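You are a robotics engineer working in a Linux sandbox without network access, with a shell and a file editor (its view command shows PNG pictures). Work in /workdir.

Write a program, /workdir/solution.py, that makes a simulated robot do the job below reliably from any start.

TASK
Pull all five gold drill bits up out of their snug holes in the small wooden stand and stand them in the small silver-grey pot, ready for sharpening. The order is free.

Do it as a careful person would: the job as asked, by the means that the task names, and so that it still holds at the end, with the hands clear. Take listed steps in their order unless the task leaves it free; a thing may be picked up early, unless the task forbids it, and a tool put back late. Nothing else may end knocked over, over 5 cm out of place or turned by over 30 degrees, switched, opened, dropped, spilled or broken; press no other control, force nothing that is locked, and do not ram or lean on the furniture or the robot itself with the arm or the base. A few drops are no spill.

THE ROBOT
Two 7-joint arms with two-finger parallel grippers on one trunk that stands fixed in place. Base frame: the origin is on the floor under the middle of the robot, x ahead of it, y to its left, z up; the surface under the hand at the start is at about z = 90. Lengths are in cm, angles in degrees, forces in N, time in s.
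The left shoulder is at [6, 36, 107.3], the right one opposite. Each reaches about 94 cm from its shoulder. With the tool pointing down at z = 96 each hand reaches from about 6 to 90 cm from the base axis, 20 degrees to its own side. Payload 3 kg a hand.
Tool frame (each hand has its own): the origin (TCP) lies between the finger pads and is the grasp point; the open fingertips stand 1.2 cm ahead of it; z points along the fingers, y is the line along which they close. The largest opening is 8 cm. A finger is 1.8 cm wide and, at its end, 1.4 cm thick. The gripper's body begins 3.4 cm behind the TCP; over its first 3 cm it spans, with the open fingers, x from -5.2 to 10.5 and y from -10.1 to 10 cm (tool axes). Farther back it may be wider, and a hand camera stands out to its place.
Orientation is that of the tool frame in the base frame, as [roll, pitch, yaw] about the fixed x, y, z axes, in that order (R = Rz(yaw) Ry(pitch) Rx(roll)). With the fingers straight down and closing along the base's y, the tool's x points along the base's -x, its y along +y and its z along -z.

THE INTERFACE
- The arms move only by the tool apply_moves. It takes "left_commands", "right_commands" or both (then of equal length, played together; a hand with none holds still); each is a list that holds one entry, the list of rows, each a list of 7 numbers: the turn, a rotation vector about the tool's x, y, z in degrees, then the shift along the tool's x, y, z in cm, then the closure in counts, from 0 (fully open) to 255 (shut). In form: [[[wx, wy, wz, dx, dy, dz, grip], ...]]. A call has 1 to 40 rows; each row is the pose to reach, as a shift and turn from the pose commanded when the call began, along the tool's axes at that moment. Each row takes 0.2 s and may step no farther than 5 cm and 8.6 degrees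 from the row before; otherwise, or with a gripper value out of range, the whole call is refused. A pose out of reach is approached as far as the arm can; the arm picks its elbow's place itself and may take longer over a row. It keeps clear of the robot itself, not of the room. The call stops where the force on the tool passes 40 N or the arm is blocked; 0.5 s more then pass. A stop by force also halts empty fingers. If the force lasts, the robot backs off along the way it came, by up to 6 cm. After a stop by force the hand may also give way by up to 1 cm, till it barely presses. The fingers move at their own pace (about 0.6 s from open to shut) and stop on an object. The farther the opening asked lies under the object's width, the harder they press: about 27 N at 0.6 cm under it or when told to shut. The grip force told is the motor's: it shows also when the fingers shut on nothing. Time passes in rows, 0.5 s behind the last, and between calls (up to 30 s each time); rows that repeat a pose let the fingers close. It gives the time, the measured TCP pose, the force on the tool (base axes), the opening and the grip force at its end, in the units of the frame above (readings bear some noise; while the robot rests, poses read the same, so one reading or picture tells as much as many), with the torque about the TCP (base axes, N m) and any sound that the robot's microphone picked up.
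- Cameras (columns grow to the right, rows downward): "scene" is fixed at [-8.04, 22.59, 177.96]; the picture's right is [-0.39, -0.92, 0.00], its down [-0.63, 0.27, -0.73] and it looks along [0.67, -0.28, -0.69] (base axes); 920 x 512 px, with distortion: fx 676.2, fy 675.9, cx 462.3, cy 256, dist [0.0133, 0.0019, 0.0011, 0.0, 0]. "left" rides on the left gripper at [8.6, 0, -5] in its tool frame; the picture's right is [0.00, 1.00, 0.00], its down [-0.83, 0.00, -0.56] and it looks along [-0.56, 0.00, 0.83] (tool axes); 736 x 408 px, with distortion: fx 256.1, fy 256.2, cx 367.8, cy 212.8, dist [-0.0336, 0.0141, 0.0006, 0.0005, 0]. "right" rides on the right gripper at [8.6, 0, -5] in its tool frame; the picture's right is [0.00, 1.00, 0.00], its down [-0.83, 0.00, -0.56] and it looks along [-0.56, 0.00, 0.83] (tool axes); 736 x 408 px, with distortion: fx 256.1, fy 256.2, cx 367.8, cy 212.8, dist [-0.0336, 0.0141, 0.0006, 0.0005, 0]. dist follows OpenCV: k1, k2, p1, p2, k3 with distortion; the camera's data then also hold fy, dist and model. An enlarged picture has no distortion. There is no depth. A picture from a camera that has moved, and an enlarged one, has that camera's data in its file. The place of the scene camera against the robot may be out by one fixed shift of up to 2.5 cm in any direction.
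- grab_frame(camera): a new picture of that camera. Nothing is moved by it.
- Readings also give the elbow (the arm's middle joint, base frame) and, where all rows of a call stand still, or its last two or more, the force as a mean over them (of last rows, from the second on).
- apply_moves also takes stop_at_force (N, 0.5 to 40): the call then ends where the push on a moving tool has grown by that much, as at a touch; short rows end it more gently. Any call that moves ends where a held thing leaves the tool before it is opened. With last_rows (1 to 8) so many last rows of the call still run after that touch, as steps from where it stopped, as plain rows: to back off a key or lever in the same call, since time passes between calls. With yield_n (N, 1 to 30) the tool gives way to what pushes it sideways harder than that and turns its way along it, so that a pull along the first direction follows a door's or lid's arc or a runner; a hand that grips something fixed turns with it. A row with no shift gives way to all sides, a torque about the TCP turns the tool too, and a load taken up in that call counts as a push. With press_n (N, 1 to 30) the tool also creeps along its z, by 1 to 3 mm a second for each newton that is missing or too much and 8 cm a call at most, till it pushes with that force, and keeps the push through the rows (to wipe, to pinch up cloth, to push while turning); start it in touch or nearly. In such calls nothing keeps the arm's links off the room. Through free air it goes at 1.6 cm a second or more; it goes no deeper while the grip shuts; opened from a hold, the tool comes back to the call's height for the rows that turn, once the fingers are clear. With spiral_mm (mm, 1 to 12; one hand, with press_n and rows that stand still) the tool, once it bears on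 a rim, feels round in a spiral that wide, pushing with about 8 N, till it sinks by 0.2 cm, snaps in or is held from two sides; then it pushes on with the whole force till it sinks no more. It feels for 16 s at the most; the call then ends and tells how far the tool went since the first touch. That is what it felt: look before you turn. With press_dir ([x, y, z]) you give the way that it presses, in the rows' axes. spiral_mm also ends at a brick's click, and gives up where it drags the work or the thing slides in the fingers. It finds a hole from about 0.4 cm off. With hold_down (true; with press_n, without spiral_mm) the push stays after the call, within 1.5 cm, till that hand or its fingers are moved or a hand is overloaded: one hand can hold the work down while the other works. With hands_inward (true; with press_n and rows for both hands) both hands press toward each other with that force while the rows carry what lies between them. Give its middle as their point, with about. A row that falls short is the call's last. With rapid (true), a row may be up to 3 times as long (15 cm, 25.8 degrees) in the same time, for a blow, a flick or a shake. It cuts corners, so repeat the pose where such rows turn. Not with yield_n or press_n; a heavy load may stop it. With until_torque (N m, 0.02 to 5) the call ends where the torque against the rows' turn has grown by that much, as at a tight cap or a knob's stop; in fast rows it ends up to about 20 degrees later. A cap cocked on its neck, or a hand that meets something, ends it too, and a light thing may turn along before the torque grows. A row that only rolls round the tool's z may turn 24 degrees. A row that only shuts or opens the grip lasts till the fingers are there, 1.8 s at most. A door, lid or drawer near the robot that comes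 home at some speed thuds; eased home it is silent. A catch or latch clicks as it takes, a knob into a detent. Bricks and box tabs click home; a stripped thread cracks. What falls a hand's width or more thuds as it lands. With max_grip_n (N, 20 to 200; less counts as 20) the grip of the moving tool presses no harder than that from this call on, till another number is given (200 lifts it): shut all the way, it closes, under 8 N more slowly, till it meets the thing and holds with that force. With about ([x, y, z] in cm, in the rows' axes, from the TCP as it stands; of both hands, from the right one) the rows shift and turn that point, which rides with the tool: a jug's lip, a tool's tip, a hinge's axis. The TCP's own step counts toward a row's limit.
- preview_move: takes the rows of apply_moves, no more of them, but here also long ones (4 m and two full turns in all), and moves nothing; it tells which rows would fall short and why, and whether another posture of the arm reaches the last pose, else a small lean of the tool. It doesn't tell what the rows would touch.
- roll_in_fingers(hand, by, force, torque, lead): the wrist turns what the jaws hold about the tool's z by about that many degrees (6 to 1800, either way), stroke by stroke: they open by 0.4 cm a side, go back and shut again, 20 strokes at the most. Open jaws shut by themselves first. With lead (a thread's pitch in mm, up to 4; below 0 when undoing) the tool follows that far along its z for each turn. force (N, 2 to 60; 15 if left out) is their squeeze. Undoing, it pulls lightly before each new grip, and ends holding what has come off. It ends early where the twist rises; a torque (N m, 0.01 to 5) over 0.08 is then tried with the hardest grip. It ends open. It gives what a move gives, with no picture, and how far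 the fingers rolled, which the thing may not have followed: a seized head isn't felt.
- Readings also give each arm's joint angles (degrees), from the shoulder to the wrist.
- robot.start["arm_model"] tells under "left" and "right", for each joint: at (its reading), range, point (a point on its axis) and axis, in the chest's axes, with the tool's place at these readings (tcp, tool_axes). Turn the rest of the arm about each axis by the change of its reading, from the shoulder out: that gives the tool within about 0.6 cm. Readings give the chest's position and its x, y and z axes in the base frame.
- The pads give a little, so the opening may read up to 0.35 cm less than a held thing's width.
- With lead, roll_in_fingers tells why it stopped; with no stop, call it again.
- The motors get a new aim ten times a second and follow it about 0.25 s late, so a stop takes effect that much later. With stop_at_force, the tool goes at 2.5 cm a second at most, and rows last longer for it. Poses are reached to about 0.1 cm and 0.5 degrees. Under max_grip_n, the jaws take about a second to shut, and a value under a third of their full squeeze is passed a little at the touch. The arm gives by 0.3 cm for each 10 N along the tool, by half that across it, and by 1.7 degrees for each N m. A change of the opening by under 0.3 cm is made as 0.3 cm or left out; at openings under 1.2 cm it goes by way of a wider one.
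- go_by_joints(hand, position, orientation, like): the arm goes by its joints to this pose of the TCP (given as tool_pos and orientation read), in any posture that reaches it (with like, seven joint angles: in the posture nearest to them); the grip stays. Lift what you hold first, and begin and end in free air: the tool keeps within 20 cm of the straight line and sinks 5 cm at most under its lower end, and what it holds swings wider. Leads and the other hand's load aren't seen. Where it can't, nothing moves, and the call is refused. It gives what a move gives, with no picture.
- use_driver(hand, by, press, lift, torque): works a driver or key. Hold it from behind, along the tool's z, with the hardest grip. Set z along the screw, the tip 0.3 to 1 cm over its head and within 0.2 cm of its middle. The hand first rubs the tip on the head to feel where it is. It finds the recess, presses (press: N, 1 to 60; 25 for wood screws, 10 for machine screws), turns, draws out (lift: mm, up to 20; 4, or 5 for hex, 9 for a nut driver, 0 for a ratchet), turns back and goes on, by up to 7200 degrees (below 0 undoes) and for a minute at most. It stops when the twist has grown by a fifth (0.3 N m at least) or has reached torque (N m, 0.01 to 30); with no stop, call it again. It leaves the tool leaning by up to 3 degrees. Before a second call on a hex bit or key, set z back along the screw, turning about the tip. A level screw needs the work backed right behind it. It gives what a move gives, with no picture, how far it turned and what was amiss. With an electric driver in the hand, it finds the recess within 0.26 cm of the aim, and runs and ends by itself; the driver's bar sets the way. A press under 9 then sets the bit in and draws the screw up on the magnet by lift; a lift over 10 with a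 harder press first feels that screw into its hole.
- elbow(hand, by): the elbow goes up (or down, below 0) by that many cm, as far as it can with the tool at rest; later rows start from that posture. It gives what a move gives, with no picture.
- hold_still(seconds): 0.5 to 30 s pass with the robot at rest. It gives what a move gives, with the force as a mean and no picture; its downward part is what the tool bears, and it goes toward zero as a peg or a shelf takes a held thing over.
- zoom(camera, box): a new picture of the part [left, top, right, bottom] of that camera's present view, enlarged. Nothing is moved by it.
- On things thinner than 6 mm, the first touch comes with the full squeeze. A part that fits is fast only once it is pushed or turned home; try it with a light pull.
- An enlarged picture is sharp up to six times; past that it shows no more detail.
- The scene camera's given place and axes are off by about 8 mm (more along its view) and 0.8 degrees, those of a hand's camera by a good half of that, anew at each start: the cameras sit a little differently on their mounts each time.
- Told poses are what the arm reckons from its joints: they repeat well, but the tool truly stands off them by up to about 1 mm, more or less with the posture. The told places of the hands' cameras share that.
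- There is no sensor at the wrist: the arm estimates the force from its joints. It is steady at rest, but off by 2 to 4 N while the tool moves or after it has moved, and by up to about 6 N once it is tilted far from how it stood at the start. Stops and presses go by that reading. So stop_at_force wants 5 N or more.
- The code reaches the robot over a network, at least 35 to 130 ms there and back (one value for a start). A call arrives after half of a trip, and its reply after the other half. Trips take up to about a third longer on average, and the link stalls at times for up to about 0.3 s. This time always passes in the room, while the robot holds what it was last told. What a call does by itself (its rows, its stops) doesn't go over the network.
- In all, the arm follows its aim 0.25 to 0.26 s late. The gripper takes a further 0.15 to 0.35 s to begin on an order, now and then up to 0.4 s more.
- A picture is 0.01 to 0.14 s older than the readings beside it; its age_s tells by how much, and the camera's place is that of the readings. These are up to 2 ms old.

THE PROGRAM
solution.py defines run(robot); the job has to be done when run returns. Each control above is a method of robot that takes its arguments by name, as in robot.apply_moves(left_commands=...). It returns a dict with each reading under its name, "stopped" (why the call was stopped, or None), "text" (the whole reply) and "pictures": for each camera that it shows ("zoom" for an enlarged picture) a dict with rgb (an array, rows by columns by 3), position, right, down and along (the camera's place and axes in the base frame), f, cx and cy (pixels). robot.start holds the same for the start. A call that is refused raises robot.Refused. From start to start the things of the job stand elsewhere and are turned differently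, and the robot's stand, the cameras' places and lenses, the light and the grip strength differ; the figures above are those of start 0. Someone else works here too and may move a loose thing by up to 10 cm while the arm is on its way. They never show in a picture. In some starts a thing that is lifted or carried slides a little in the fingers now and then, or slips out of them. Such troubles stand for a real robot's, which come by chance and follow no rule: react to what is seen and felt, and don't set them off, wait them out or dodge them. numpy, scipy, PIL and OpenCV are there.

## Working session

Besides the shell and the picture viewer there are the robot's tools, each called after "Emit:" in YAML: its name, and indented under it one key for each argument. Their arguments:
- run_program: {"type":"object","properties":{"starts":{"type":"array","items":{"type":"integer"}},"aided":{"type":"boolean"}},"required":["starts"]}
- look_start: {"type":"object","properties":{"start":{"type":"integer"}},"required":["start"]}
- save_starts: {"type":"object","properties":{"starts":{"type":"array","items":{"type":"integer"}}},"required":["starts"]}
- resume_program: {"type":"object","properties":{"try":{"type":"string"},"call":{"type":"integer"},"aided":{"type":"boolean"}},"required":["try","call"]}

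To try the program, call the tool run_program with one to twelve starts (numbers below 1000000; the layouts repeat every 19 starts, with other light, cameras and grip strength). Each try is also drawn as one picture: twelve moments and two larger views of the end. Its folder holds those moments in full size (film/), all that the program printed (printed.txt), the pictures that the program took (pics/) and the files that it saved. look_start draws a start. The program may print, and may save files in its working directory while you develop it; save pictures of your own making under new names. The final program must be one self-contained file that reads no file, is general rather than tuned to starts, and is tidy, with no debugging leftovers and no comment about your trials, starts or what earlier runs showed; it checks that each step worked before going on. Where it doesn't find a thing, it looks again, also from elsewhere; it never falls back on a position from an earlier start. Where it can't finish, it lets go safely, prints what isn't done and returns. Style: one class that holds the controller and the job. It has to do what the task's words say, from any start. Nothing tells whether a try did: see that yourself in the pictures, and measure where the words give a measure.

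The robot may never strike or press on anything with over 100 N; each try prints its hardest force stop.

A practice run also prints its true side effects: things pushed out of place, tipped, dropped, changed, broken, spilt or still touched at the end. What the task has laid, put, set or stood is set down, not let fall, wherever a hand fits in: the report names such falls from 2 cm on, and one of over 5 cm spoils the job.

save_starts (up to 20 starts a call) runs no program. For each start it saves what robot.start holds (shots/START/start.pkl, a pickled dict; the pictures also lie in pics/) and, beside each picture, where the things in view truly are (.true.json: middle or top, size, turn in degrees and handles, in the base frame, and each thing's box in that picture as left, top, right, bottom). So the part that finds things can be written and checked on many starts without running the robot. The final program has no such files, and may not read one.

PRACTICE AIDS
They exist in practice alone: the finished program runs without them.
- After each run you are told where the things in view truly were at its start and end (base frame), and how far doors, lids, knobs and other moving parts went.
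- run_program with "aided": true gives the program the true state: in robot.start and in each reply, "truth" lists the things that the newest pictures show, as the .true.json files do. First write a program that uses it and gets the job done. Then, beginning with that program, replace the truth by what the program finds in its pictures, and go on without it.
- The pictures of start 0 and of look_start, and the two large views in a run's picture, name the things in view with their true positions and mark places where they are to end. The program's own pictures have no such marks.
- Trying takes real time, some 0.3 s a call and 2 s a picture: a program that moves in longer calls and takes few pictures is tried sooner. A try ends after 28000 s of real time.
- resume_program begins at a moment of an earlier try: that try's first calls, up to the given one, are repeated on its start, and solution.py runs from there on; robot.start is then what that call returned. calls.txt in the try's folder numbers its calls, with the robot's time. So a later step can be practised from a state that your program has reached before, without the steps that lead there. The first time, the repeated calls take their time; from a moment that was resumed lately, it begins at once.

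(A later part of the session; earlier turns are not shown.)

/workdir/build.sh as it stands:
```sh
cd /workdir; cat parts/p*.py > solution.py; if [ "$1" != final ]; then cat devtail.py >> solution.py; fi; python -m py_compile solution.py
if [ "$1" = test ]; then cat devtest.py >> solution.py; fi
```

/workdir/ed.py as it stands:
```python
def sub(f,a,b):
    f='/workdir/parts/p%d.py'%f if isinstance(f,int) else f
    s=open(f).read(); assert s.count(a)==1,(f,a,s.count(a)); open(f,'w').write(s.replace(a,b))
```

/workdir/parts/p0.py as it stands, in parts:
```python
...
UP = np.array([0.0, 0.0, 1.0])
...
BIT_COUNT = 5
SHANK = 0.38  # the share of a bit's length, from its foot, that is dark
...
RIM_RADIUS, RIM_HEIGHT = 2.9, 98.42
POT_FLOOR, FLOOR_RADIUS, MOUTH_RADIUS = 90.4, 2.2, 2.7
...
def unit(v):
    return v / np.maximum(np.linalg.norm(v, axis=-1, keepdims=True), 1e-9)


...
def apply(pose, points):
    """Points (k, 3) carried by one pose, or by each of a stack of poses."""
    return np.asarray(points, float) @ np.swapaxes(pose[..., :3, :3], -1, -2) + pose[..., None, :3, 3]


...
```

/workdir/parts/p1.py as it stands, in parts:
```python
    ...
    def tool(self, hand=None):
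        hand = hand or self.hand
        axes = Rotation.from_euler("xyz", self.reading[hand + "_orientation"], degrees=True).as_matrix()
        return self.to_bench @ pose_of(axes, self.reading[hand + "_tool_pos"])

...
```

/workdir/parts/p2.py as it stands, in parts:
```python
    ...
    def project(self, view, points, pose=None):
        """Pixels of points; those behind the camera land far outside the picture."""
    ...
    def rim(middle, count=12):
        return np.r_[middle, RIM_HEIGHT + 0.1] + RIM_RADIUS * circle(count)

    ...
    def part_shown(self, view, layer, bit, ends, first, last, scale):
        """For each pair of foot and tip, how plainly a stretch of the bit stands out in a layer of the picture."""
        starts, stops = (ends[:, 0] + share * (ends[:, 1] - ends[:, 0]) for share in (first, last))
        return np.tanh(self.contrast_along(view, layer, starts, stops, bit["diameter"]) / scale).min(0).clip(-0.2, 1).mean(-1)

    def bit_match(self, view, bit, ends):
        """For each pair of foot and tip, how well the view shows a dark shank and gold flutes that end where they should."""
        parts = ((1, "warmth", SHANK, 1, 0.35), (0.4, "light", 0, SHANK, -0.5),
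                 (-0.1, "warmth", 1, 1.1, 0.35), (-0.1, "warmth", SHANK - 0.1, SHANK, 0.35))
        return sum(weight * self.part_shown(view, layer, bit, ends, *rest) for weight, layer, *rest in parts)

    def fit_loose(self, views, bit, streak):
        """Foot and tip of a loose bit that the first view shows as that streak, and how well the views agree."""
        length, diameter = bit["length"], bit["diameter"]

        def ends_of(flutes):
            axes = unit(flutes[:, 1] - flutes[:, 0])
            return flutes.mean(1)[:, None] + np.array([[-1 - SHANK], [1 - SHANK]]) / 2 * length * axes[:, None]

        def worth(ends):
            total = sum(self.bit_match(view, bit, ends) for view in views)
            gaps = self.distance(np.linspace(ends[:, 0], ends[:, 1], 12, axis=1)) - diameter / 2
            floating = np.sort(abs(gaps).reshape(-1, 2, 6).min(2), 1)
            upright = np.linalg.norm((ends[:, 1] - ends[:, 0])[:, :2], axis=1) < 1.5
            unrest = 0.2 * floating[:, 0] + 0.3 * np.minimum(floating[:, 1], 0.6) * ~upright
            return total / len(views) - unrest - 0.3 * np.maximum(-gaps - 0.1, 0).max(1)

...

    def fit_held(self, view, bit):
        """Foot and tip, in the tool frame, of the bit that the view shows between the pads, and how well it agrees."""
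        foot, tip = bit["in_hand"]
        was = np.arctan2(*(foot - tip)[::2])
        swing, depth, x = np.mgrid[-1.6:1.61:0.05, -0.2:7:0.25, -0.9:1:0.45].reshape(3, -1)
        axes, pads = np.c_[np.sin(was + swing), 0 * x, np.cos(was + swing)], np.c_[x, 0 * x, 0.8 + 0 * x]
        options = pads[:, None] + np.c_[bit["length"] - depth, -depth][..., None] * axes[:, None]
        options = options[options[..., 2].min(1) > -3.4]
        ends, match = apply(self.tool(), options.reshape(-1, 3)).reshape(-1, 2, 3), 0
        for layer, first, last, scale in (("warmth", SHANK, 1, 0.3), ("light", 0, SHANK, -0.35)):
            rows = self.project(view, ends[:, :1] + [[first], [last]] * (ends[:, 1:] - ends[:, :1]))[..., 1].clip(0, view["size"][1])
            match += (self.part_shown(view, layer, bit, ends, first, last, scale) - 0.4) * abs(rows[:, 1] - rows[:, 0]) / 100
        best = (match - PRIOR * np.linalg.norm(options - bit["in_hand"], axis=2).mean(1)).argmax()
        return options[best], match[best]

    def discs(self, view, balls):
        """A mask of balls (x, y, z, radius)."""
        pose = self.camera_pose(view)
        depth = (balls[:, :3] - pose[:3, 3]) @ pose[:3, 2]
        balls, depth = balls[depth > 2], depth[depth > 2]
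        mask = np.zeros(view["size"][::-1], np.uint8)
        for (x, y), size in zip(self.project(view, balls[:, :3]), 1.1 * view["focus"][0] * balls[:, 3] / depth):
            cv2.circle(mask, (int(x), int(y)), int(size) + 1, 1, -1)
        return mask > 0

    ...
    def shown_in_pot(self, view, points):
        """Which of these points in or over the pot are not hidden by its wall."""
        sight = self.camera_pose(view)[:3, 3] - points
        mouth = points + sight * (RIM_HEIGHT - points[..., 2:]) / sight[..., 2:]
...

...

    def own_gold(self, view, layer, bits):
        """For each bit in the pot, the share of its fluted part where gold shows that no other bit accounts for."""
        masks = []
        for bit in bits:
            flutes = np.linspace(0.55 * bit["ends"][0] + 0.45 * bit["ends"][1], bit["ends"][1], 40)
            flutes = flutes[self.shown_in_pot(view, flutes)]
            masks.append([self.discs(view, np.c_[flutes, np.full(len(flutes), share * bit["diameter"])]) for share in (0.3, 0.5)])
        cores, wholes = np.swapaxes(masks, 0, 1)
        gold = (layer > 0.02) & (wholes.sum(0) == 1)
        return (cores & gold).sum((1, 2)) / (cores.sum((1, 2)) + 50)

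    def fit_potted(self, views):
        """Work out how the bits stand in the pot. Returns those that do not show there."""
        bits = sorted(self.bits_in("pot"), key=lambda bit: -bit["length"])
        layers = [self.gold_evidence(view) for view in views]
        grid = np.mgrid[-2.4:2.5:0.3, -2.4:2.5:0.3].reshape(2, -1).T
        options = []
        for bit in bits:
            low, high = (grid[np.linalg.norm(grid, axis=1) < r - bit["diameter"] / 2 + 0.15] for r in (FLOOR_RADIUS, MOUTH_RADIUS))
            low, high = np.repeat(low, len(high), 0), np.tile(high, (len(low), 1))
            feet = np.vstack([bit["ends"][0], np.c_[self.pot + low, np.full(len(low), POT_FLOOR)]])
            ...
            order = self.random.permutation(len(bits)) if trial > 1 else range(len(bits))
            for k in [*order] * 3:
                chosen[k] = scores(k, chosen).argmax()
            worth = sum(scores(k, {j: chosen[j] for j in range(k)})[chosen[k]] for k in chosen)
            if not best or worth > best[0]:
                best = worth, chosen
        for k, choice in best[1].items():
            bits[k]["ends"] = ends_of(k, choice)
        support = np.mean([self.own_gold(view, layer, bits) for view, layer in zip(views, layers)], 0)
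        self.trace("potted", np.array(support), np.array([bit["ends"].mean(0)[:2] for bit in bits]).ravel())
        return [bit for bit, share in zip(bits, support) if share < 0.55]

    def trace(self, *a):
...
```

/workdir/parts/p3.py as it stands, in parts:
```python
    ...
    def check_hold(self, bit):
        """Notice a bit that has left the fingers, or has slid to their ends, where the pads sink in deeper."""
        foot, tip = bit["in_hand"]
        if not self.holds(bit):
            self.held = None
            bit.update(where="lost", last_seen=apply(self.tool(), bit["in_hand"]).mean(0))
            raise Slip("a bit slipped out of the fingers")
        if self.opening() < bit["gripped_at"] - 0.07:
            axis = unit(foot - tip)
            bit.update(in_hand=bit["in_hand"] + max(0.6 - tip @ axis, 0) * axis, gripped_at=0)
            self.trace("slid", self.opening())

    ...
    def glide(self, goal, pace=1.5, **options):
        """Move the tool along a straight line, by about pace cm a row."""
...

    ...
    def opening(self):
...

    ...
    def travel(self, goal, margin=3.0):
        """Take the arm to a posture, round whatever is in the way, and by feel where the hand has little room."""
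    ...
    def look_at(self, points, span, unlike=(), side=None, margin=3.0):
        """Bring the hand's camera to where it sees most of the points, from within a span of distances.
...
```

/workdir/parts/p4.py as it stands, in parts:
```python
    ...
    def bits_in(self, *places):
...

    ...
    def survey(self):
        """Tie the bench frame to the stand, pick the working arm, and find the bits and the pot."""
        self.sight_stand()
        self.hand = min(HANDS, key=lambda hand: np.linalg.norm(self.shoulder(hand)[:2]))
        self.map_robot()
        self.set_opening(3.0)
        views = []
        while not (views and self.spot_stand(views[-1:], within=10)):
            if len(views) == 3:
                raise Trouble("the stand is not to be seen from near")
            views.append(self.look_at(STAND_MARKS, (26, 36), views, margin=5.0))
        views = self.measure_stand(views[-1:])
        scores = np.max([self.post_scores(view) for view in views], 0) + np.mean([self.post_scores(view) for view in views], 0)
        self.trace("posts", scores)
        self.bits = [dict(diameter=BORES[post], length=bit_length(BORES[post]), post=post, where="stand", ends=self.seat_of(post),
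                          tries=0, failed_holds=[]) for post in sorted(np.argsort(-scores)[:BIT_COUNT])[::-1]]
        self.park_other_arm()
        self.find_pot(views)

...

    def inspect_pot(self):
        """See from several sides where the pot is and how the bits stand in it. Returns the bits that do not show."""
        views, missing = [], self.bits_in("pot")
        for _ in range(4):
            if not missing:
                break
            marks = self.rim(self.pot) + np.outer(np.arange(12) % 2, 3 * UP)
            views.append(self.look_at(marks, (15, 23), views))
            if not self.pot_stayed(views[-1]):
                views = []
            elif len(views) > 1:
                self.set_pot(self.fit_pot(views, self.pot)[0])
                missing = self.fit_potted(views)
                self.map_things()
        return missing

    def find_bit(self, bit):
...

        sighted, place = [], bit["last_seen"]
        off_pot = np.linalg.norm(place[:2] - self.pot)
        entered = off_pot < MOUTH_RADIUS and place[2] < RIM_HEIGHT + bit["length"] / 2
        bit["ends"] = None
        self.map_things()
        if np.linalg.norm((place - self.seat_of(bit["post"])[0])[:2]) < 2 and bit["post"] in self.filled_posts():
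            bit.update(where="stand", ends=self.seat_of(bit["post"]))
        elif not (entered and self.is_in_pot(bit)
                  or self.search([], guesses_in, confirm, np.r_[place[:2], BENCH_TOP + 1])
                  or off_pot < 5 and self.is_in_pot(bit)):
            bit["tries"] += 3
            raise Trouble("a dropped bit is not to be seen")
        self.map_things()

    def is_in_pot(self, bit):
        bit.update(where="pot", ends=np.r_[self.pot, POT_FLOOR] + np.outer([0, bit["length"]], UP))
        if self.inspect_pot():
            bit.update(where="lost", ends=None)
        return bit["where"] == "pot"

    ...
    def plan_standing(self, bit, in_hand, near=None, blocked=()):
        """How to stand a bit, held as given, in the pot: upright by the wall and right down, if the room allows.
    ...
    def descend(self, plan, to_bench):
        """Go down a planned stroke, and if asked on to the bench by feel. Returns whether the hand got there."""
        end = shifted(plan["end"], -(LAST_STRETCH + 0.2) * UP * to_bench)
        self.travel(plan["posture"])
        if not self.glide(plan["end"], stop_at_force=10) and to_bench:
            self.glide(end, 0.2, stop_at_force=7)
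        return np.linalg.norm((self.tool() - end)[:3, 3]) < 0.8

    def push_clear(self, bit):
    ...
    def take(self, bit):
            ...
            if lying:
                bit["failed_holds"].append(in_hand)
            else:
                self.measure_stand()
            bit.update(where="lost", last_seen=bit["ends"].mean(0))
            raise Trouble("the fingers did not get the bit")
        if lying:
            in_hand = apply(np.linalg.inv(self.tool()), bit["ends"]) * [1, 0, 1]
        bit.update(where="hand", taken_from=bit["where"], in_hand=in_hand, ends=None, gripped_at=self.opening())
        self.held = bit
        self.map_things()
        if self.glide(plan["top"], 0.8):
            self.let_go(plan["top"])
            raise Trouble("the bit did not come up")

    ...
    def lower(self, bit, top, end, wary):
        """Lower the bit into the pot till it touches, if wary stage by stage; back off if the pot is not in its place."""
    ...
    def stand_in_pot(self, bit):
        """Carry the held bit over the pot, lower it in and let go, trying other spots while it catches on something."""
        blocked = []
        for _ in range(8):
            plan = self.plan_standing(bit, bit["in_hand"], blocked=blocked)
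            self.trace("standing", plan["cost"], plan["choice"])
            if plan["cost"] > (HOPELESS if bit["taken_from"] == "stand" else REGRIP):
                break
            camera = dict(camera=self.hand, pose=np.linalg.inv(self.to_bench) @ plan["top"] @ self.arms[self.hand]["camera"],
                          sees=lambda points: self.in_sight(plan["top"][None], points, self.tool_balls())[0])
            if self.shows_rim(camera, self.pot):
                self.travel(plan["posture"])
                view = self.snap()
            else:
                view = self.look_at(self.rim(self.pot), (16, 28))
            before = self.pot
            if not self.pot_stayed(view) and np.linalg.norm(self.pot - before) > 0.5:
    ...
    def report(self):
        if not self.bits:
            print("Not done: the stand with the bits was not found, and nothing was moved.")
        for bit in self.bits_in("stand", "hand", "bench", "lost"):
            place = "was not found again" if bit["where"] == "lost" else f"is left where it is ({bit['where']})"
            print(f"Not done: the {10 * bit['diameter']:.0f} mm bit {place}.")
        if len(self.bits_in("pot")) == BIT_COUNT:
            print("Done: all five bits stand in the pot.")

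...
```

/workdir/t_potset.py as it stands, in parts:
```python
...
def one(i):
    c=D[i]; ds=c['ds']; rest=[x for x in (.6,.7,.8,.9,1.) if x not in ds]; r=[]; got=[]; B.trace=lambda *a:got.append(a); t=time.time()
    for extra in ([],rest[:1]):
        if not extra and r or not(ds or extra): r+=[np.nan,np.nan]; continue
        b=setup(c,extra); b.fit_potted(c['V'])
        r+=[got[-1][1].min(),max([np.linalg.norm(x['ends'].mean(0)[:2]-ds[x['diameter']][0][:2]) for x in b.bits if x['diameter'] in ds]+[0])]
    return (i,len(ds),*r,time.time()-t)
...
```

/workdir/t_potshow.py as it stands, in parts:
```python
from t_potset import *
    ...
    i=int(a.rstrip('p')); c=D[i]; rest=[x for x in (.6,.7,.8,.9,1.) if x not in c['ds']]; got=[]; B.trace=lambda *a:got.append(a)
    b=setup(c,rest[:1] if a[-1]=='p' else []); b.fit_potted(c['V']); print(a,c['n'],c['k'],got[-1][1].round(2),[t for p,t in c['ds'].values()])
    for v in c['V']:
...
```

```bash
cd /workdir && python - <<'E'
from ed import sub
import re
# --- back to one scoring closure in fit_loose; part_shown stays shared
sub(2,'''    def bit_match(self, view, bit, ends):
        """For each pair of foot and tip, how well the view shows a dark shank and gold flutes that end where they should."""
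        parts = ((1, "warmth", SHANK, 1, 0.35), (0.4, "light", 0, SHANK, -0.5),
                 (-0.1, "warmth", 1, 1.1, 0.35), (-0.1, "warmth", SHANK - 0.1, SHANK, 0.35))
        return sum(weight * self.part_shown(view, layer, bit, ends, *rest) for weight, layer, *rest in parts)

''','')
sub(2,'''            total = sum(self.bit_match(view, bit, ends) for view in views)
''','''            total = sum(weight * self.part_shown(view, layer, bit, ends, *stretch)
                        for view in views for weight, layer, *stretch in parts)
''')
sub(2,'''        length, diameter = bit["length"], bit["diameter"]

        def ends_of(flutes):''','''        length, diameter = bit["length"], bit["diameter"]
        parts = ((1, "warmth", SHANK, 1, 0.35), (0.4, "light", 0, SHANK, -0.5),
                 (-0.1, "warmth", 1, 1.1, 0.35), (-0.1, "warmth", SHANK - 0.1, SHANK, 0.35))

        def ends_of(flutes):''')
s=open('parts/p2.py').read(); a=s.index('    def fit_held('); b=s.index('    def discs(')
s=s[:a]+'''    def fit_held(self, view, bit):
        """Foot and tip, in the tool frame, of a bit that has slid and swung between the pads."""
        foot, tip = bit["in_hand"]
        swing, depth, x = np.mgrid[-1.6:1.61:0.05, -0.2:7:0.25, -0.9:1:0.45].reshape(3, -1)
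        slant = np.arctan2(*(foot - tip)[::2]) + swing
        axes, pinches = np.c_[np.sin(slant), 0 * x, np.cos(slant)], np.c_[x, 0 * x, np.full(len(x), 0.8)]
        options = pinches[:, None] + np.c_[bit["length"] - depth, -depth][..., None] * axes[:, None]
        options = options[options[..., 2].min(1) > -3.4]
        ends = apply(self.tool(), options.reshape(-1, 3)).reshape(-1, 2, 3)
        worth = -2 * np.linalg.norm(options - bit["in_hand"], axis=2).mean(1)
        for layer, first, last, scale in (("warmth", SHANK, 1, 0.3), ("light", 0, SHANK, -0.35)):
            stretch = ends[:, :1] + [[first], [last]] * (ends[:, 1:] - ends[:, :1])
            rows = self.project(view, stretch)[..., 1].clip(0, view["size"][1])
            worth += (self.part_shown(view, layer, bit, ends, first, last, scale) - 0.4) * np.ptp(rows, axis=1)
        return options[worth.argmax()]

'''+s[b:]
a=s.index('    def own_gold('); b=s.index('    def fit_potted(')
s=s[:a]+'''    def gold_shares(self, view, layer, bits):
        """For each bit in the pot, how much of its fluted part shows gold, and how much gold that is no other bit's."""
        masks = []
        for bit in bits:
            flutes = np.linspace(0.55 * bit["ends"][0] + 0.45 * bit["ends"][1], bit["ends"][1], 40)
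            flutes = flutes[self.shown_in_pot(view, flutes)]
            masks.append([self.discs(view, np.c_[flutes, np.full(len(flutes), k * bit["diameter"])]) for k in (0.3, 0.5)])
        cores, wholes = np.swapaxes(masks, 0, 1)
        gold = cores & (layer > 0.02)
        return np.sum([gold, gold & (wholes.sum(0) == 1)], (2, 3)) / (cores.sum((1, 2)) + 50)

'''+s[b:]
open('parts/p2.py','w').write(s)
sub(2,'''        support = np.mean([self.own_gold(view, layer, bits) for view, layer in zip(views, layers)], 0)
        self.trace("potted", np.array(support), np.array([bit["ends"].mean(0)[:2] for bit in bits]).ravel())
        return [bit for bit, share in zip(bits, support) if share < 0.55]
''','''        shares, own = np.mean([self.gold_shares(view, layer, bits) for view, layer in zip(views, layers)], 0)
        self.trace("potted", own, shares, np.array([bit["ends"].mean(0)[:2] for bit in bits]).ravel())
        return [bit for bit, share in zip(bits, own if apart else shares) if share < 0.13]
''')
sub(2,'''    def fit_potted(self, views):
        """Work out how the bits stand in the pot. Returns those that do not show there."""''',
'''    def fit_potted(self, views, apart):
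        """Work out how the bits stand in the pot. Returns those that do not show there, or if asked not apart from the rest."""''')
sub(4,'''    def inspect_pot(self):
''','''    def inspect_pot(self, apart=False):
''')
sub(4,'self.fit_potted(views)','self.fit_potted(views, apart)')
sub(4,'''        elif not (entered and self.is_in_pot(bit)
''','''        elif not (entered and self.is_in_pot(bit, apart=True)
''')
sub(4,'or off_pot < 5 and self.is_in_pot(bit)):','or off_pot < 5 and self.is_in_pot(bit, apart=False)):')
sub(4,'''    def is_in_pot(self, bit):
        bit.update(where="pot", ends=np.r_[self.pot, POT_FLOOR] + np.outer([0, bit["length"]], UP))
        if self.inspect_pot():''','''    def is_in_pot(self, bit, apart):
        bit.update(where="pot", doubtful=not apart, ends=np.r_[self.pot, POT_FLOOR] + np.outer([0, bit["length"]], UP))
        if self.inspect_pot(apart):''')
sub(4,'''            if self.inspect_pot():
                bit.update(where="lost", last_seen=np.r_[self.pot, RIM_HEIGHT])
''','''            if self.inspect_pot(apart=bit["taken_from"] == "bench"):
                bit.update(where="lost", last_seen=np.r_[self.pot, RIM_HEIGHT])
''')
sub(4,'''tries=0, failed_holds=[]) for post''','''tries=0, failed_holds=[], doubtful=False) for post''')
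sub(4,'''        bit.update(where="hand", taken_from=bit["where"], in_hand=in_hand, ends=None, gripped_at=self.opening())
''','''        bit.update(where="hand", taken_from=bit["where"], in_hand=in_hand, ends=None,
                   gripped_at=self.opening(), slid=False, doubtful=False)
''')
sub(4,'''        if len(self.bits_in("pot")) == BIT_COUNT:
            print("Done: all five bits stand in the pot.")''','''        doubtful = [bit for bit in self.bits_in("pot") if bit["doubtful"]]
        for bit in doubtful:
            print(f"Not sure: the {10 * bit['diameter']:.0f} mm bit is not on the bench, but can't be made out in the pot.")
        if len(self.bits_in("pot")) == BIT_COUNT and not doubtful:
            print("Done: all five bits stand in the pot.")''')
sub(3,'''        """Notice a bit that has left the fingers, or has slid to their ends, where the pads sink in deeper."""''',
'''        """Notice a bit that has left the fingers, or has slid toward their ends, where the pads sink in deeper."""''')
sub(3,'''        if self.opening() < bit["gripped_at"] - 0.07:
            axis = unit(foot - tip)
            bit.update(in_hand=bit["in_hand"] + max(0.6 - tip @ axis, 0) * axis, gripped_at=0)
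''','''        if self.opening() < bit["gripped_at"] - 0.06:
            axis = unit(foot - tip) * (bit["taken_from"] == "stand")
            bit.update(in_hand=bit["in_hand"] + max(0.6 - tip @ axis, 0) * axis, gripped_at=self.opening(), slid=True)
''')
sub(4,'''        for _ in range(8):
            plan = self.plan_standing(bit, bit["in_hand"], blocked=blocked)
''','''        for _ in range(8):
            if bit["slid"] and bit["taken_from"] == "bench":
                bit["in_hand"] = self.fit_held(self.look_at(self.rim(self.pot), (16, 28)), bit)
            bit["slid"] = False
            plan = self.plan_standing(bit, bit["in_hand"], blocked=blocked)
''')
sub(4,'''            self.travel(plan["posture"])
            self.glide(plan["top"])
            self.lower(''','''            self.travel(plan["posture"])
            if bit["slid"]:
                continue
            self.glide(plan["top"])
            self.lower(''')
E
sed -i "s/b.fit_potted(c\['V'\])/b.fit_potted(c['V'],False)/; s/got\[-1\]\[1\].min()/got[-1][2].min()/" t_potset.py; sed -i 's/f,m=B.fit_held(c\[.v.\],bit)/f,m=B.fit_held(c["v"],bit),0/' t_heldset.py; python t_heldset.py 0; time python t_potset.py 1
```

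```text
-140 -60 29 foot err [0.4 0.6 0.9 2.  5.1] prior 3.2 match [0. 0.] 0.09
-60 -15 2 foot err [0.5 0.5 0.6 0.6 0.6] prior 2.8 match [0. 0.] 0.13
-15 15 22 foot err [ 0.3  0.5  1.   4.8 12.3] prior 2.6 match [0. 0.] 0.12
15 60 2 foot err [0.7 0.9 1.1 1.2 1.3] prior 4.3 match [0. 0.] 0.12
60 140 8 foot err [0.8 1.7 3.  3.7 5. ] prior 4.1 match [0. 0.] 0.09
[(178, 23.0, 1.3, 2.8, 0.0)]
1 46 real [0.31 0.42 0.46 0.52 0.6 ] err [0.   0.18 0.28 0.92] | phantom [0.43 0.48 0.53 0.59 0.61 0.7 ] t 0.9
2 55 real [0.21 0.3  0.41 0.47 0.57] err [0.   0.24 0.48 0.96] | phantom [0.43 0.49 0.56 0.6  0.62 0.63] t 1.7
3 53 real [0.2  0.3  0.33 0.49 0.59] err [0.28 0.47 1.15 2.47] | phantom [0.44 0.56 0.6  0.63 0.65 0.7 ] t 2.7
4 51 real [0.11 0.34 0.44 0.52 0.59] err [0.39 0.78 1.41 2.84] | phantom [0.46 0.56 0.6  0.66 0.67 0.73] t 3.7
5 37 real [0.31 0.38 0.47 0.55 0.59] err [0.41 1.17 2.5  3.13] | phantom [nan nan nan nan nan nan] t 2.1
[(170, np.float64(0.11)), (224, np.float64(0.2)), (92, np.float64(0.21)), (120, np.float64(0.24)), (144, np.float64(0.26)), (91, np.float64(0.27)), (105, np.float64(0.27)), (156, np.float64(0.29)), (41, np.float64(0.31)), (222, np.float64(0.31))]
[(220, np.float64(0.73)), (202, np.float64(0.7)), (116, np.float64(0.7)), (101, np.float64(0.7)), (60, np.float64(0.68)), (18, np.float64(0.67)), (230, np.float64(0.66)), (40, np.float64(0.66)), (165, np.float64(0.66)), (3, np.float64(0.65))]
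real	4m38.294s
user	8m41.736s
sys	0m7.716s
```

```bash
cd /workdir && python - <<'E'
from ed import sub
sub(2,'''        gold = cores & (layer > 0.02)
        return np.sum([gold, gold & (wholes.sum(0) == 1)], (2, 3)) / (cores.sum((1, 2)) + 50)
''','''        gold, telling = cores & (layer > 0.02), cores & (abs(layer) > 0.02)
        return np.sum([gold, gold & (wholes.sum(0) == 1)], (2, 3)) / (telling.sum((1, 2)) + 50)
''')
E
sed -i "s/b.fit_potted(c\['V'\])/b.fit_potted(c['V'],True)/" t_potshow.py; python t_potshow.py 170 224 92 10p 178p; sh build.sh test
```

```text
170 29:48 185 [0.14 0.4  0.66 0.54] [0, 0, 0, 0]
224 31:43 162 [0.18 0.39 0.25] [22, 0, 0]
92 24:43 73 [0.22 0.55] [0, 0]
10p 22:42 79 [0.22 0.22] [18]
178p 30:114 50 [0.5  0.36 0.2 ] [0, 0]
```

Emit:
run_program:
  starts: [49,68,57,58,59,60]
  aided: true

```text
start 49: the program ran to its end; ended at 396 s after 216 calls; force stops 0; side effects: none; picture: runs/032_start49/film.png
truly, at the start (base frame, cm): drill bit middle [75.0, 18.0, 97.5], turned -90.0 degrees; brush pot middle [27.8, 13.5, 94.3], turned -89.0 degrees; drill bit middle [75.0, 21.0, 97.1], turned -90.0 degrees; drill bit middle [75.0, 24.0, 96.7], turned -90.0 degrees; drill bit middle [75.0, 27.0, 96.3], turned -90.0 degrees; drill bit middle [75.0, 30.0, 95.9], turned -90.0 degrees; spray can middle [83.0, -37.0, 100.0], turned -90.0 degrees; oil bottle middle [75.0, -27.0, 98.5], turned -90.0 degrees; sisal buffing wheel middle [45.0, 34.0, 106.0], turned to 0.0 degrees (shut 0.0, open 360.0); buffing machine switch middle [36.4, 55.0, 95.2], turned to -0.0 degrees (shut 0.0, open 50.0); cotton buffing wheel middle [45.0, 76.0, 106.0], turned to 0.0 degrees (shut 0.0, open 360.0); door knob middle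 [28.0, 35.0, 92.4], turned -90.0 degrees; drill press chuck middle [45.0, -5.0, 125.9], turned to 0.0 degrees (shut 0.0, open 360.0); compound box middle [70.0, 57.0, 92.0], turned -82.0 degrees; chuck guard middle [42.4, -4.9, 127.3], turned to 0.0 degrees (shut 0.0, open 100.0); aluminum strip middle [67.8, -70.6, 90.1], turned -10.0 degrees
truly, at the end (base frame, cm): drill bit middle [29.2, 13.8, 97.1], turned 165.0 degrees; brush pot middle [27.8, 13.5, 94.3], turned -89.0 degrees; drill bit middle [26.3, 13.5, 96.4], turned -148.0 degrees; drill bit middle [26.9, 12.8, 96.0], turned -98.0 degrees; drill bit middle [27.4, 11.9, 95.9], turned 17.0 degrees; drill bit middle [29.2, 12.7, 95.5], turned -88.0 degrees; spray can middle [83.0, -37.0, 100.0], turned -90.0 degrees; oil bottle middle [75.0, -27.0, 98.5], turned -90.0 degrees; chuck guard middle [42.4, -4.9, 127.3], turned to 0.0 degrees (shut 0.0, open 100.0); drill press chuck middle [45.0, -5.0, 125.9], turned to 0.0 degrees (shut 0.0, open 360.0); sisal buffing wheel middle [45.0, 34.0, 106.0], turned to 0.0 degrees (shut 0.0, open 360.0); drill press quill middle [45.0, -5.0, 136.0], slid to -0.0 (shut -0.1, open 6.2); drill press speed dial middle [50.0, 2.5, 143.0], turned to 0.0 degrees (shut 0.0, open 120.0); drill press switch middle [37.4, -5.0, 144.2], turned to -0.0 degrees (shut 0.0, open 50.0); plain steel plate middle [30.0, 23.0, 90.5], turned -94.0 degrees; door knob middle [28.0, 35.0, 92.4], turned -90.0 degrees
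truly, parts that move: sisal buffing wheel turns from 0 (shut) to 360 (open) degrees: 0 at the start, 0 to 0 on the way, 0 at the end; buffing machine switch turns from 0 (shut) to 50 (open) degrees: -0 at the start, -0 to -0 on the way, -0 at the end; cotton buffing wheel turns from 0 (shut) to 360 (open) degrees: 0 at the start, 0 to 0 on the way, 0 at the end; drill press chuck turns from 0 (shut) to 360 (open) degrees: 0 at the start, 0 to 0 on the way, 0 at the end; chuck guard turns from 0 (shut) to 100 (open) degrees: 0 at the start, 0 to 0 on the way, 0 at the end; drill press speed dial turns from 0 (shut) to 120 (open) degrees: 0 at the start, 0 to 0 on the way, 0 at the end; drill press quill slides from -1 (shut) to 62 (open) mm: -0 at the start, -0 to -0 on the way, -0 at the end; tapper slider slides from 0 (shut) to 41 (open) mm: 0.4 at the start, 0.4 to 0.4 on the way, 0.4 at the end
Trouble: a bit slipped out of the fingers
Trouble: a bit slipped out of the fingers
Done: all five bits stand in the pot.
t=396 cpu=86 calls=217

start 68: the program ran to its end; ended at 352 s after 186 calls; force stops 0; side effects: none; picture: runs/032_start68/film.png
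truly, at the start (base frame, cm): drill bit middle [75.0, 18.0, 97.5], turned -90.0 degrees; brush pot middle [27.8, 13.5, 94.3], turned -89.0 degrees; drill bit middle [75.0, 21.0, 97.1], turned -90.0 degrees; drill bit middle [75.0, 24.0, 96.7], turned -90.0 degrees; drill bit middle [75.0, 27.0, 96.3], turned -90.0 degrees; drill bit middle [75.0, 30.0, 95.9], turned -90.0 degrees; spray can middle [83.0, -37.0, 100.0], turned -90.0 degrees; oil bottle middle [75.0, -27.0, 98.5], turned -90.0 degrees; sisal buffing wheel middle [45.0, 34.0, 106.0], turned to 0.0 degrees (shut 0.0, open 360.0); tapper slider middle [42.0, -48.0, 115.6], slid to 0.04 (shut 0.0, open 4.1); tapper crank middle [43.0, -52.5, 120.0], turned to 0.0 degrees (shut 0.0, open 360.0); chuck guard middle [42.4, -4.9, 127.3], turned to 0.0 degrees (shut 0.0, open 100.0); drill press chuck middle [45.0, -5.0, 125.9], turned to 0.0 degrees (shut 0.0, open 360.0); door knob middle [28.0, 35.0, 92.4], turned -90.0 degrees; drill press quill middle [45.0, -5.0, 136.0], slid to -0.0 (shut -0.1, open 6.2); buffing machine switch middle [36.4, 55.0, 95.2], turned to -0.0 degrees (shut 0.0, open 50.0)
truly, at the end (base frame, cm): drill bit middle [26.4, 14.2, 97.1], turned -75.0 degrees; brush pot middle [27.8, 13.5, 94.3], turned -89.0 degrees; drill bit middle [27.6, 15.1, 96.7], turned 112.0 degrees; drill bit middle [26.8, 12.5, 96.3], turned 64.0 degrees; drill bit middle [29.3, 13.8, 95.9], turned -110.0 degrees; drill bit middle [28.7, 12.1, 95.5], turned -93.0 degrees; sisal buffing wheel middle [45.0, 34.0, 106.0], turned to 0.0 degrees (shut 0.0, open 360.0); spray can middle [83.0, -37.0, 100.0], turned -90.0 degrees; oil bottle middle [75.0, -27.0, 98.5], turned -90.0 degrees; drill press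 chuck middle [45.0, -5.0, 125.9], turned to 0.0 degrees (shut 0.0, open 360.0); chuck guard middle [42.4, -4.9, 127.3], turned to 0.0 degrees (shut 0.0, open 100.0); tapper slider middle [42.0, -48.0, 115.6], slid to 0.04 (shut 0.0, open 4.1); drill press quill middle [45.0, -5.0, 136.0], slid to -0.0 (shut -0.1, open 6.2); tapper crank middle [43.0, -52.5, 120.0], turned to 0.0 degrees (shut 0.0, open 360.0); plain steel plate middle [30.0, 23.0, 90.5], turned -93.0 degrees; door knob middle [28.0, 35.0, 92.4], turned -90.0 degrees
truly, parts that move: sisal buffing wheel turns from 0 (shut) to 360 (open) degrees: 0 at the start, 0 to 0 on the way, 0 at the end; tapper slider slides from 0 (shut) to 41 (open) mm: 0.4 at the start, 0.4 to 0.4 on the way, 0.4 at the end; tapper crank turns from 0 (shut) to 360 (open) degrees: 0 at the start, 0 to 0 on the way, 0 at the end; chuck guard turns from 0 (shut) to 100 (open) degrees: 0 at the start, 0 to 0 on the way, 0 at the end; drill press chuck turns from 0 (shut) to 360 (open) degrees: 0 at the start, 0 to 0 on the way, 0 at the end; drill press quill slides from -1 (shut) to 62 (open) mm: -0 at the start, -0 to -0 on the way, -0 at the end; buffing machine switch turns from 0 (shut) to 50 (open) degrees: -0 at the start, -0 to -0 on the way, -0 at the end
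Trouble: a bit slipped out of the fingers
Done: all five bits stand in the pot.
t=352 cpu=75 calls=187

start 57: the program ran to its end; ended at 338 s after 192 calls; force stops 0; side effects: none; picture: runs/032_start57/film.png
truly, at the start (base frame, cm): drill bit middle [75.0, 18.0, 97.5], turned -90.0 degrees; brush pot middle [60.5, 29.8, 94.3], turned 162.0 degrees; drill bit middle [75.0, 21.0, 97.1], turned -90.0 degrees; drill bit middle [75.0, 24.0, 96.7], turned -90.0 degrees; drill bit middle [75.0, 27.0, 96.3], turned -90.0 degrees; drill bit middle [75.0, 30.0, 95.9], turned -90.0 degrees; spray can middle [83.0, -37.0, 100.0], turned -90.0 degrees; sisal buffing wheel middle [45.0, 34.0, 106.0], turned to 0.0 degrees (shut 0.0, open 360.0); oil bottle middle [75.0, -27.0, 98.5], turned -90.0 degrees; tapper slider middle [42.0, -48.0, 115.6], slid to 0.04 (shut 0.0, open 4.1); tapper crank middle [43.0, -52.5, 120.0], turned to 0.0 degrees (shut 0.0, open 360.0); buffing machine switch middle [36.4, 55.0, 95.2], turned to -0.0 degrees (shut 0.0, open 50.0); door knob middle [28.0, 35.0, 92.4], turned -90.0 degrees; cotton buffing wheel middle [45.0, 76.0, 106.0], turned to 0.0 degrees (shut 0.0, open 360.0); drill press chuck middle [45.0, -5.0, 125.9], turned to 0.0 degrees (shut 0.0, open 360.0); chuck guard middle [42.4, -4.9, 127.3], turned to 0.0 degrees (shut 0.0, open 100.0)
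truly, at the end (base frame, cm): drill bit middle [61.2, 28.5, 97.1], turned -87.0 degrees; brush pot middle [60.5, 29.8, 94.3], turned 162.0 degrees; drill bit middle [61.7, 30.7, 96.7], turned -70.0 degrees; drill bit middle [60.2, 28.1, 96.3], turned 150.0 degrees; drill bit middle [60.2, 31.0, 95.6], turned -167.0 degrees; drill bit middle [62.1, 29.5, 95.5], turned -63.0 degrees; spray can middle [83.0, -37.0, 100.0], turned -90.0 degrees; oil bottle middle [75.0, -27.0, 98.5], turned -90.0 degrees; sisal buffing wheel middle [45.0, 34.0, 106.0], turned to 0.0 degrees (shut 0.0, open 360.0); tapper slider middle [42.0, -48.0, 115.6], slid to 0.04 (shut 0.0, open 4.1); tapper crank middle [43.0, -52.5, 120.0], turned to 0.0 degrees (shut 0.0, open 360.0); compound box middle [70.0, 57.0, 92.0], turned -82.0 degrees; drill press chuck middle [45.0, -5.0, 125.9], turned to 0.0 degrees (shut 0.0, open 360.0); chuck guard middle [42.4, -4.9, 127.3], turned to 0.0 degrees (shut 0.0, open 100.0); aluminum strip middle [67.8, -70.6, 90.1], turned -10.0 degrees
truly, parts that move: sisal buffing wheel turns from 0 (shut) to 360 (open) degrees: 0 at the start, 0 to 0 on the way, 0 at the end; tapper slider slides from 0 (shut) to 41 (open) mm: 0.4 at the start, 0.4 to 0.4 on the way, 0.4 at the end; tapper crank turns from 0 (shut) to 360 (open) degrees: 0 at the start, 0 to 0 on the way, 0 at the end; buffing machine switch turns from 0 (shut) to 50 (open) degrees: -0 at the start, -0 to -0 on the way, -0 at the end; cotton buffing wheel turns from 0 (shut) to 360 (open) degrees: 0 at the start, 0 to 0 on the way, 0 at the end; drill press chuck turns from 0 (shut) to 360 (open) degrees: 0 at the start, 0 to 0 on the way, 0 at the end; chuck guard turns from 0 (shut) to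 100 (open) degrees: 0 at the start, 0 to 0 on the way, 0 at the end; tapper spindle slides from 0 (shut) to 12 (open) mm: 0 at the start, 0 to 0 on the way, 0 at the end
Trouble: a bit slipped out of the fingers
Trouble: a bit slipped out of the fingers
Trouble: a bit slipped out of the fingers
Done: all five bits stand in the pot.
t=337 cpu=60 calls=193

start 58: the program ran to its end; ended at 295 s after 159 calls; force stops 0; side effects: none; picture: runs/032_start58/film.png
truly, at the start (base frame, cm): drill bit middle [75.0, 13.0, 97.5], turned -90.0 degrees; brush pot middle [65.8, 20.9, 94.3], turned -148.0 degrees; drill bit middle [75.0, 16.0, 97.1], turned -90.0 degrees; drill bit middle [75.0, 19.0, 96.7], turned -90.0 degrees; drill bit middle [75.0, 22.0, 96.3], turned -90.0 degrees; drill bit middle [75.0, 25.0, 95.9], turned -90.0 degrees; chuck guard middle [42.4, -9.9, 127.3], turned to 0.0 degrees (shut 0.0, open 100.0); drill press chuck middle [45.0, -10.0, 125.9], turned to 0.0 degrees (shut 0.0, open 360.0); sisal buffing wheel middle [45.0, 29.0, 106.0], turned to 0.0 degrees (shut 0.0, open 360.0); plain steel plate middle [30.0, 18.0, 90.5], turned -94.0 degrees; buffing machine switch middle [36.4, 50.0, 95.2], turned to -0.0 degrees (shut 0.0, open 50.0); drilled steel plate middle [29.0, -33.0, 90.5], turned -93.0 degrees; door knob middle [28.0, 30.0, 92.4], turned -90.0 degrees; cotton buffing wheel middle [45.0, 71.0, 106.0], turned to 0.0 degrees (shut 0.0, open 360.0); tape roll middle [81.1, 33.4, 154.2], turned -89.0 degrees
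truly, at the end (base frame, cm): drill bit middle [66.3, 20.6, 97.1], turned -109.0 degrees; brush pot middle [65.8, 20.9, 94.3], turned -148.0 degrees; drill bit middle [65.8, 19.4, 96.7], turned -146.0 degrees; drill bit middle [64.9, 19.9, 96.1], turned 175.0 degrees; drill bit middle [67.0, 21.9, 95.9], turned -81.0 degrees; drill bit middle [67.2, 20.1, 95.5], turned -96.0 degrees; sisal buffing wheel middle [45.0, 29.0, 106.0], turned to 0.0 degrees (shut 0.0, open 360.0); tapper crank middle [43.0, -57.5, 120.0], turned to 0.0 degrees (shut 0.0, open 360.0); tapper slider middle [42.0, -53.0, 115.6], slid to 0.04 (shut 0.0, open 4.1); tapper spindle middle [43.0, -53.0, 115.1], slid to 0.0 (shut 0.0, open 1.2); tape roll middle [81.1, 33.4, 154.2], turned -89.0 degrees; compound box middle [70.0, 52.0, 92.0], turned -82.0 degrees; drill press chuck middle [45.0, -10.0, 125.9], turned to 0.0 degrees (shut 0.0, open 360.0); chuck guard middle [42.4, -9.9, 127.3], turned to 0.0 degrees (shut 0.0, open 100.0); drill press quill middle [45.0, -10.0, 136.0], slid to -0.0 (shut -0.1, open 6.2)
truly, parts that move: chuck guard turns from 0 (shut) to 100 (open) degrees: 0 at the start, 0 to 0 on the way, 0 at the end; drill press chuck turns from 0 (shut) to 360 (open) degrees: 0 at the start, 0 to 0 on the way, 0 at the end; sisal buffing wheel turns from 0 (shut) to 360 (open) degrees: 0 at the start, 0 to 0 on the way, 0 at the end; buffing machine switch turns from 0 (shut) to 50 (open) degrees: -0 at the start, -0 to -0 on the way, -0 at the end; cotton buffing wheel turns from 0 (shut) to 360 (open) degrees: 0 at the start, 0 to 0 on the way, 0 at the end; tapper crank turns from 0 (shut) to 360 (open) degrees: 0 at the start, 0 to 0 on the way, 0 at the end; tapper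 slider slides from 0 (shut) to 41 (open) mm: 0.4 at the start, 0.4 to 0.4 on the way, 0.4 at the end; drill press speed dial turns from 0 (shut) to 120 (open) degrees: 0 at the start, 0 to 0 on the way, 0 at the end
Trouble: a bit slipped out of the fingers
Done: all five bits stand in the pot.
t=295 cpu=50 calls=160

start 59: the program ran to its end; ended at 386 s after 202 calls; force stops 0; side effects: none; picture: runs/032_start59/film.png
truly, at the start (base frame, cm): drill bit middle [80.0, 43.0, 97.5], turned -90.0 degrees; brush pot middle [64.9, 56.1, 94.3], turned -154.0 degrees; drill bit middle [80.0, 46.0, 97.1], turned -90.0 degrees; drill bit middle [80.0, 49.0, 96.7], turned -90.0 degrees; drill bit middle [80.0, 52.0, 96.3], turned -90.0 degrees; drill bit middle [80.0, 55.0, 95.9], turned -90.0 degrees; drill press chuck middle [50.0, 20.0, 125.9], turned to 0.0 degrees (shut 0.0, open 360.0); chuck guard middle [47.4, 20.1, 127.3], turned to 0.0 degrees (shut 0.0, open 100.0); sisal buffing wheel middle [50.0, 59.0, 106.0], turned to 0.0 degrees (shut 0.0, open 360.0); tapper slider middle [47.0, -23.0, 115.6], slid to 0.04 (shut 0.0, open 4.1); tapper crank middle [48.0, -27.5, 120.0], turned to 0.0 degrees (shut 0.0, open 360.0); door knob middle [33.0, 60.0, 92.4], turned -90.0 degrees; plain steel plate middle [35.0, 48.0, 90.5], turned -93.0 degrees; oil bottle middle [80.0, -2.0, 98.5], turned -90.0 degrees; buffing machine switch middle [41.4, 80.0, 95.2], turned to -0.0 degrees (shut 0.0, open 50.0); spray can middle [88.0, -12.0, 100.0], turned -90.0 degrees
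truly, at the end (base frame, cm): drill bit middle [63.1, 55.2, 97.1], turned -173.0 degrees; brush pot middle [64.9, 56.1, 94.3], turned -154.0 degrees; drill bit middle [65.7, 55.0, 96.7], turned -153.0 degrees; drill bit middle [64.0, 55.4, 95.9], turned -48.0 degrees; drill bit middle [65.9, 56.3, 95.6], turned -175.0 degrees; drill bit middle [64.4, 57.0, 95.1], turned -69.0 degrees; drill press chuck middle [50.0, 20.0, 125.9], turned to 0.0 degrees (shut 0.0, open 360.0); chuck guard middle [47.4, 20.1, 127.3], turned to 0.0 degrees (shut 0.0, open 100.0); sisal buffing wheel middle [50.0, 59.0, 106.0], turned to 0.0 degrees (shut 0.0, open 360.0); tapper slider middle [47.0, -23.0, 115.6], slid to 0.04 (shut 0.0, open 4.1); tapper crank middle [48.0, -27.5, 120.0], turned to 0.0 degrees (shut 0.0, open 360.0); drilled steel plate middle [34.0, -3.0, 90.5], turned -93.0 degrees; tape roll middle [86.1, 63.5, 154.2], turned -89.0 degrees; oil bottle middle [80.0, -2.0, 98.5], turned -90.0 degrees; tape roll middle [86.0, 77.6, 154.2], turned -90.0 degrees; compound box middle [75.0, 82.0, 92.0], turned -82.0 degrees
truly, parts that move: drill press chuck turns from 0 (shut) to 360 (open) degrees: 0 at the start, 0 to 0 on the way, 0 at the end; chuck guard turns from 0 (shut) to 100 (open) degrees: 0 at the start, 0 to 0 on the way, 0 at the end; sisal buffing wheel turns from 0 (shut) to 360 (open) degrees: 0 at the start, 0 to 0 on the way, 0 at the end; tapper slider slides from 0 (shut) to 41 (open) mm: 0.4 at the start, 0.4 to 0.4 on the way, 0.4 at the end; tapper crank turns from 0 (shut) to 360 (open) degrees: 0 at the start, 0 to 0 on the way, 0 at the end; buffing machine switch turns from 0 (shut) to 50 (open) degrees: -0 at the start, -0 to -0 on the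 way, -0 at the end; cotton buffing wheel turns from 0 (shut) to 360 (open) degrees: 0 at the start, 0 to 0 on the way, 0 at the end
Trouble: a bit slipped out of the fingers
Trouble: a dropped bit is not to be seen
Done: all five bits stand in the pot.
t=386 cpu=93 calls=203

start 60: the program ran to its end; ended at 329 s after 162 calls; force stops 1, the hardest at 50 N; side effects: none; picture: runs/032_start60/film.png
truly, at the start (base frame, cm): drill bit middle [80.0, 23.0, 97.5], turned -90.0 degrees; brush pot middle [31.8, 16.2, 94.3], turned 2.0 degrees; drill bit middle [80.0, 26.0, 97.1], turned -90.0 degrees; drill bit middle [80.0, 29.0, 96.7], turned -90.0 degrees; drill bit middle [80.0, 32.0, 96.3], turned -90.0 degrees; drill bit middle [80.0, 35.0, 95.9], turned -90.0 degrees; chuck guard middle [47.4, 0.1, 127.3], turned to 0.0 degrees (shut 0.0, open 100.0); sisal buffing wheel middle [50.0, 39.0, 106.0], turned to 0.0 degrees (shut 0.0, open 360.0); drill press chuck middle [50.0, 0.0, 125.9], turned to 0.0 degrees (shut 0.0, open 360.0); door knob middle [33.0, 40.0, 92.4], turned -90.0 degrees; plain steel plate middle [35.0, 28.0, 90.5], turned -94.0 degrees; buffing machine switch middle [41.4, 60.0, 95.2], turned to -0.0 degrees (shut 0.0, open 50.0); drilled steel plate middle [34.0, -23.0, 90.5], turned -93.0 degrees; tapper slider middle [47.0, -43.0, 115.6], slid to 0.04 (shut 0.0, open 4.1)
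truly, at the end (base frame, cm): drill bit middle [32.2, 17.4, 97.1], turned 169.0 degrees; brush pot middle [31.8, 16.2, 94.3], turned 2.0 degrees; drill bit middle [30.9, 17.0, 96.7], turned -54.0 degrees; drill bit middle [31.1, 15.2, 96.3], turned -107.0 degrees; drill bit middle [33.2, 16.7, 95.9], turned 90.0 degrees; drill bit middle [32.7, 14.9, 95.5], turned 103.0 degrees; sisal buffing wheel middle [50.0, 39.0, 106.0], turned to 0.0 degrees (shut 0.0, open 360.0); chuck guard middle [47.4, 0.1, 127.3], turned to 0.0 degrees (shut 0.0, open 100.0); drill press chuck middle [50.0, 0.0, 125.9], turned to 0.0 degrees (shut 0.0, open 360.0); tapper slider middle [47.0, -43.0, 115.6], slid to 0.04 (shut 0.0, open 4.1); tapper crank middle [48.0, -47.5, 120.0], turned to 0.0 degrees (shut 0.0, open 360.0); plain steel plate middle [35.0, 28.0, 90.5], turned -94.0 degrees; door knob middle [33.0, 40.0, 92.4], turned -90.0 degrees
truly, parts that move: chuck guard turns from 0 (shut) to 100 (open) degrees: 0 at the start, 0 to 0 on the way, 0 at the end; sisal buffing wheel turns from 0 (shut) to 360 (open) degrees: 0 at the start, 0 to 0 on the way, 0 at the end; drill press chuck turns from 0 (shut) to 360 (open) degrees: 0 at the start, 0 to 0 on the way, 0 at the end; buffing machine switch turns from 0 (shut) to 50 (open) degrees: -0 at the start, -0 to -0 on the way, -0 at the end; tapper slider slides from 0 (shut) to 41 (open) mm: 0.4 at the start, 0.4 to 0.4 on the way, 0.4 at the end; tapper crank turns from 0 (shut) to 360 (open) degrees: 0 at the start, 0 to 0 on the way, 0 at the end; drill press quill slides from -1 (shut) to 62 (open) mm: -0 at the start, -0 to -0 on the way, -0 at the end
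Trouble: a bit slipped out of the fingers
Trouble: the arm was stopped on its way: stopped (left hand): the force on the tool passed its limit at 50 N (the readings are from after the stop); the commanded pose is now the measured one
Done: all five bits stand in the pot.
t=329 cpu=65 calls=163
```

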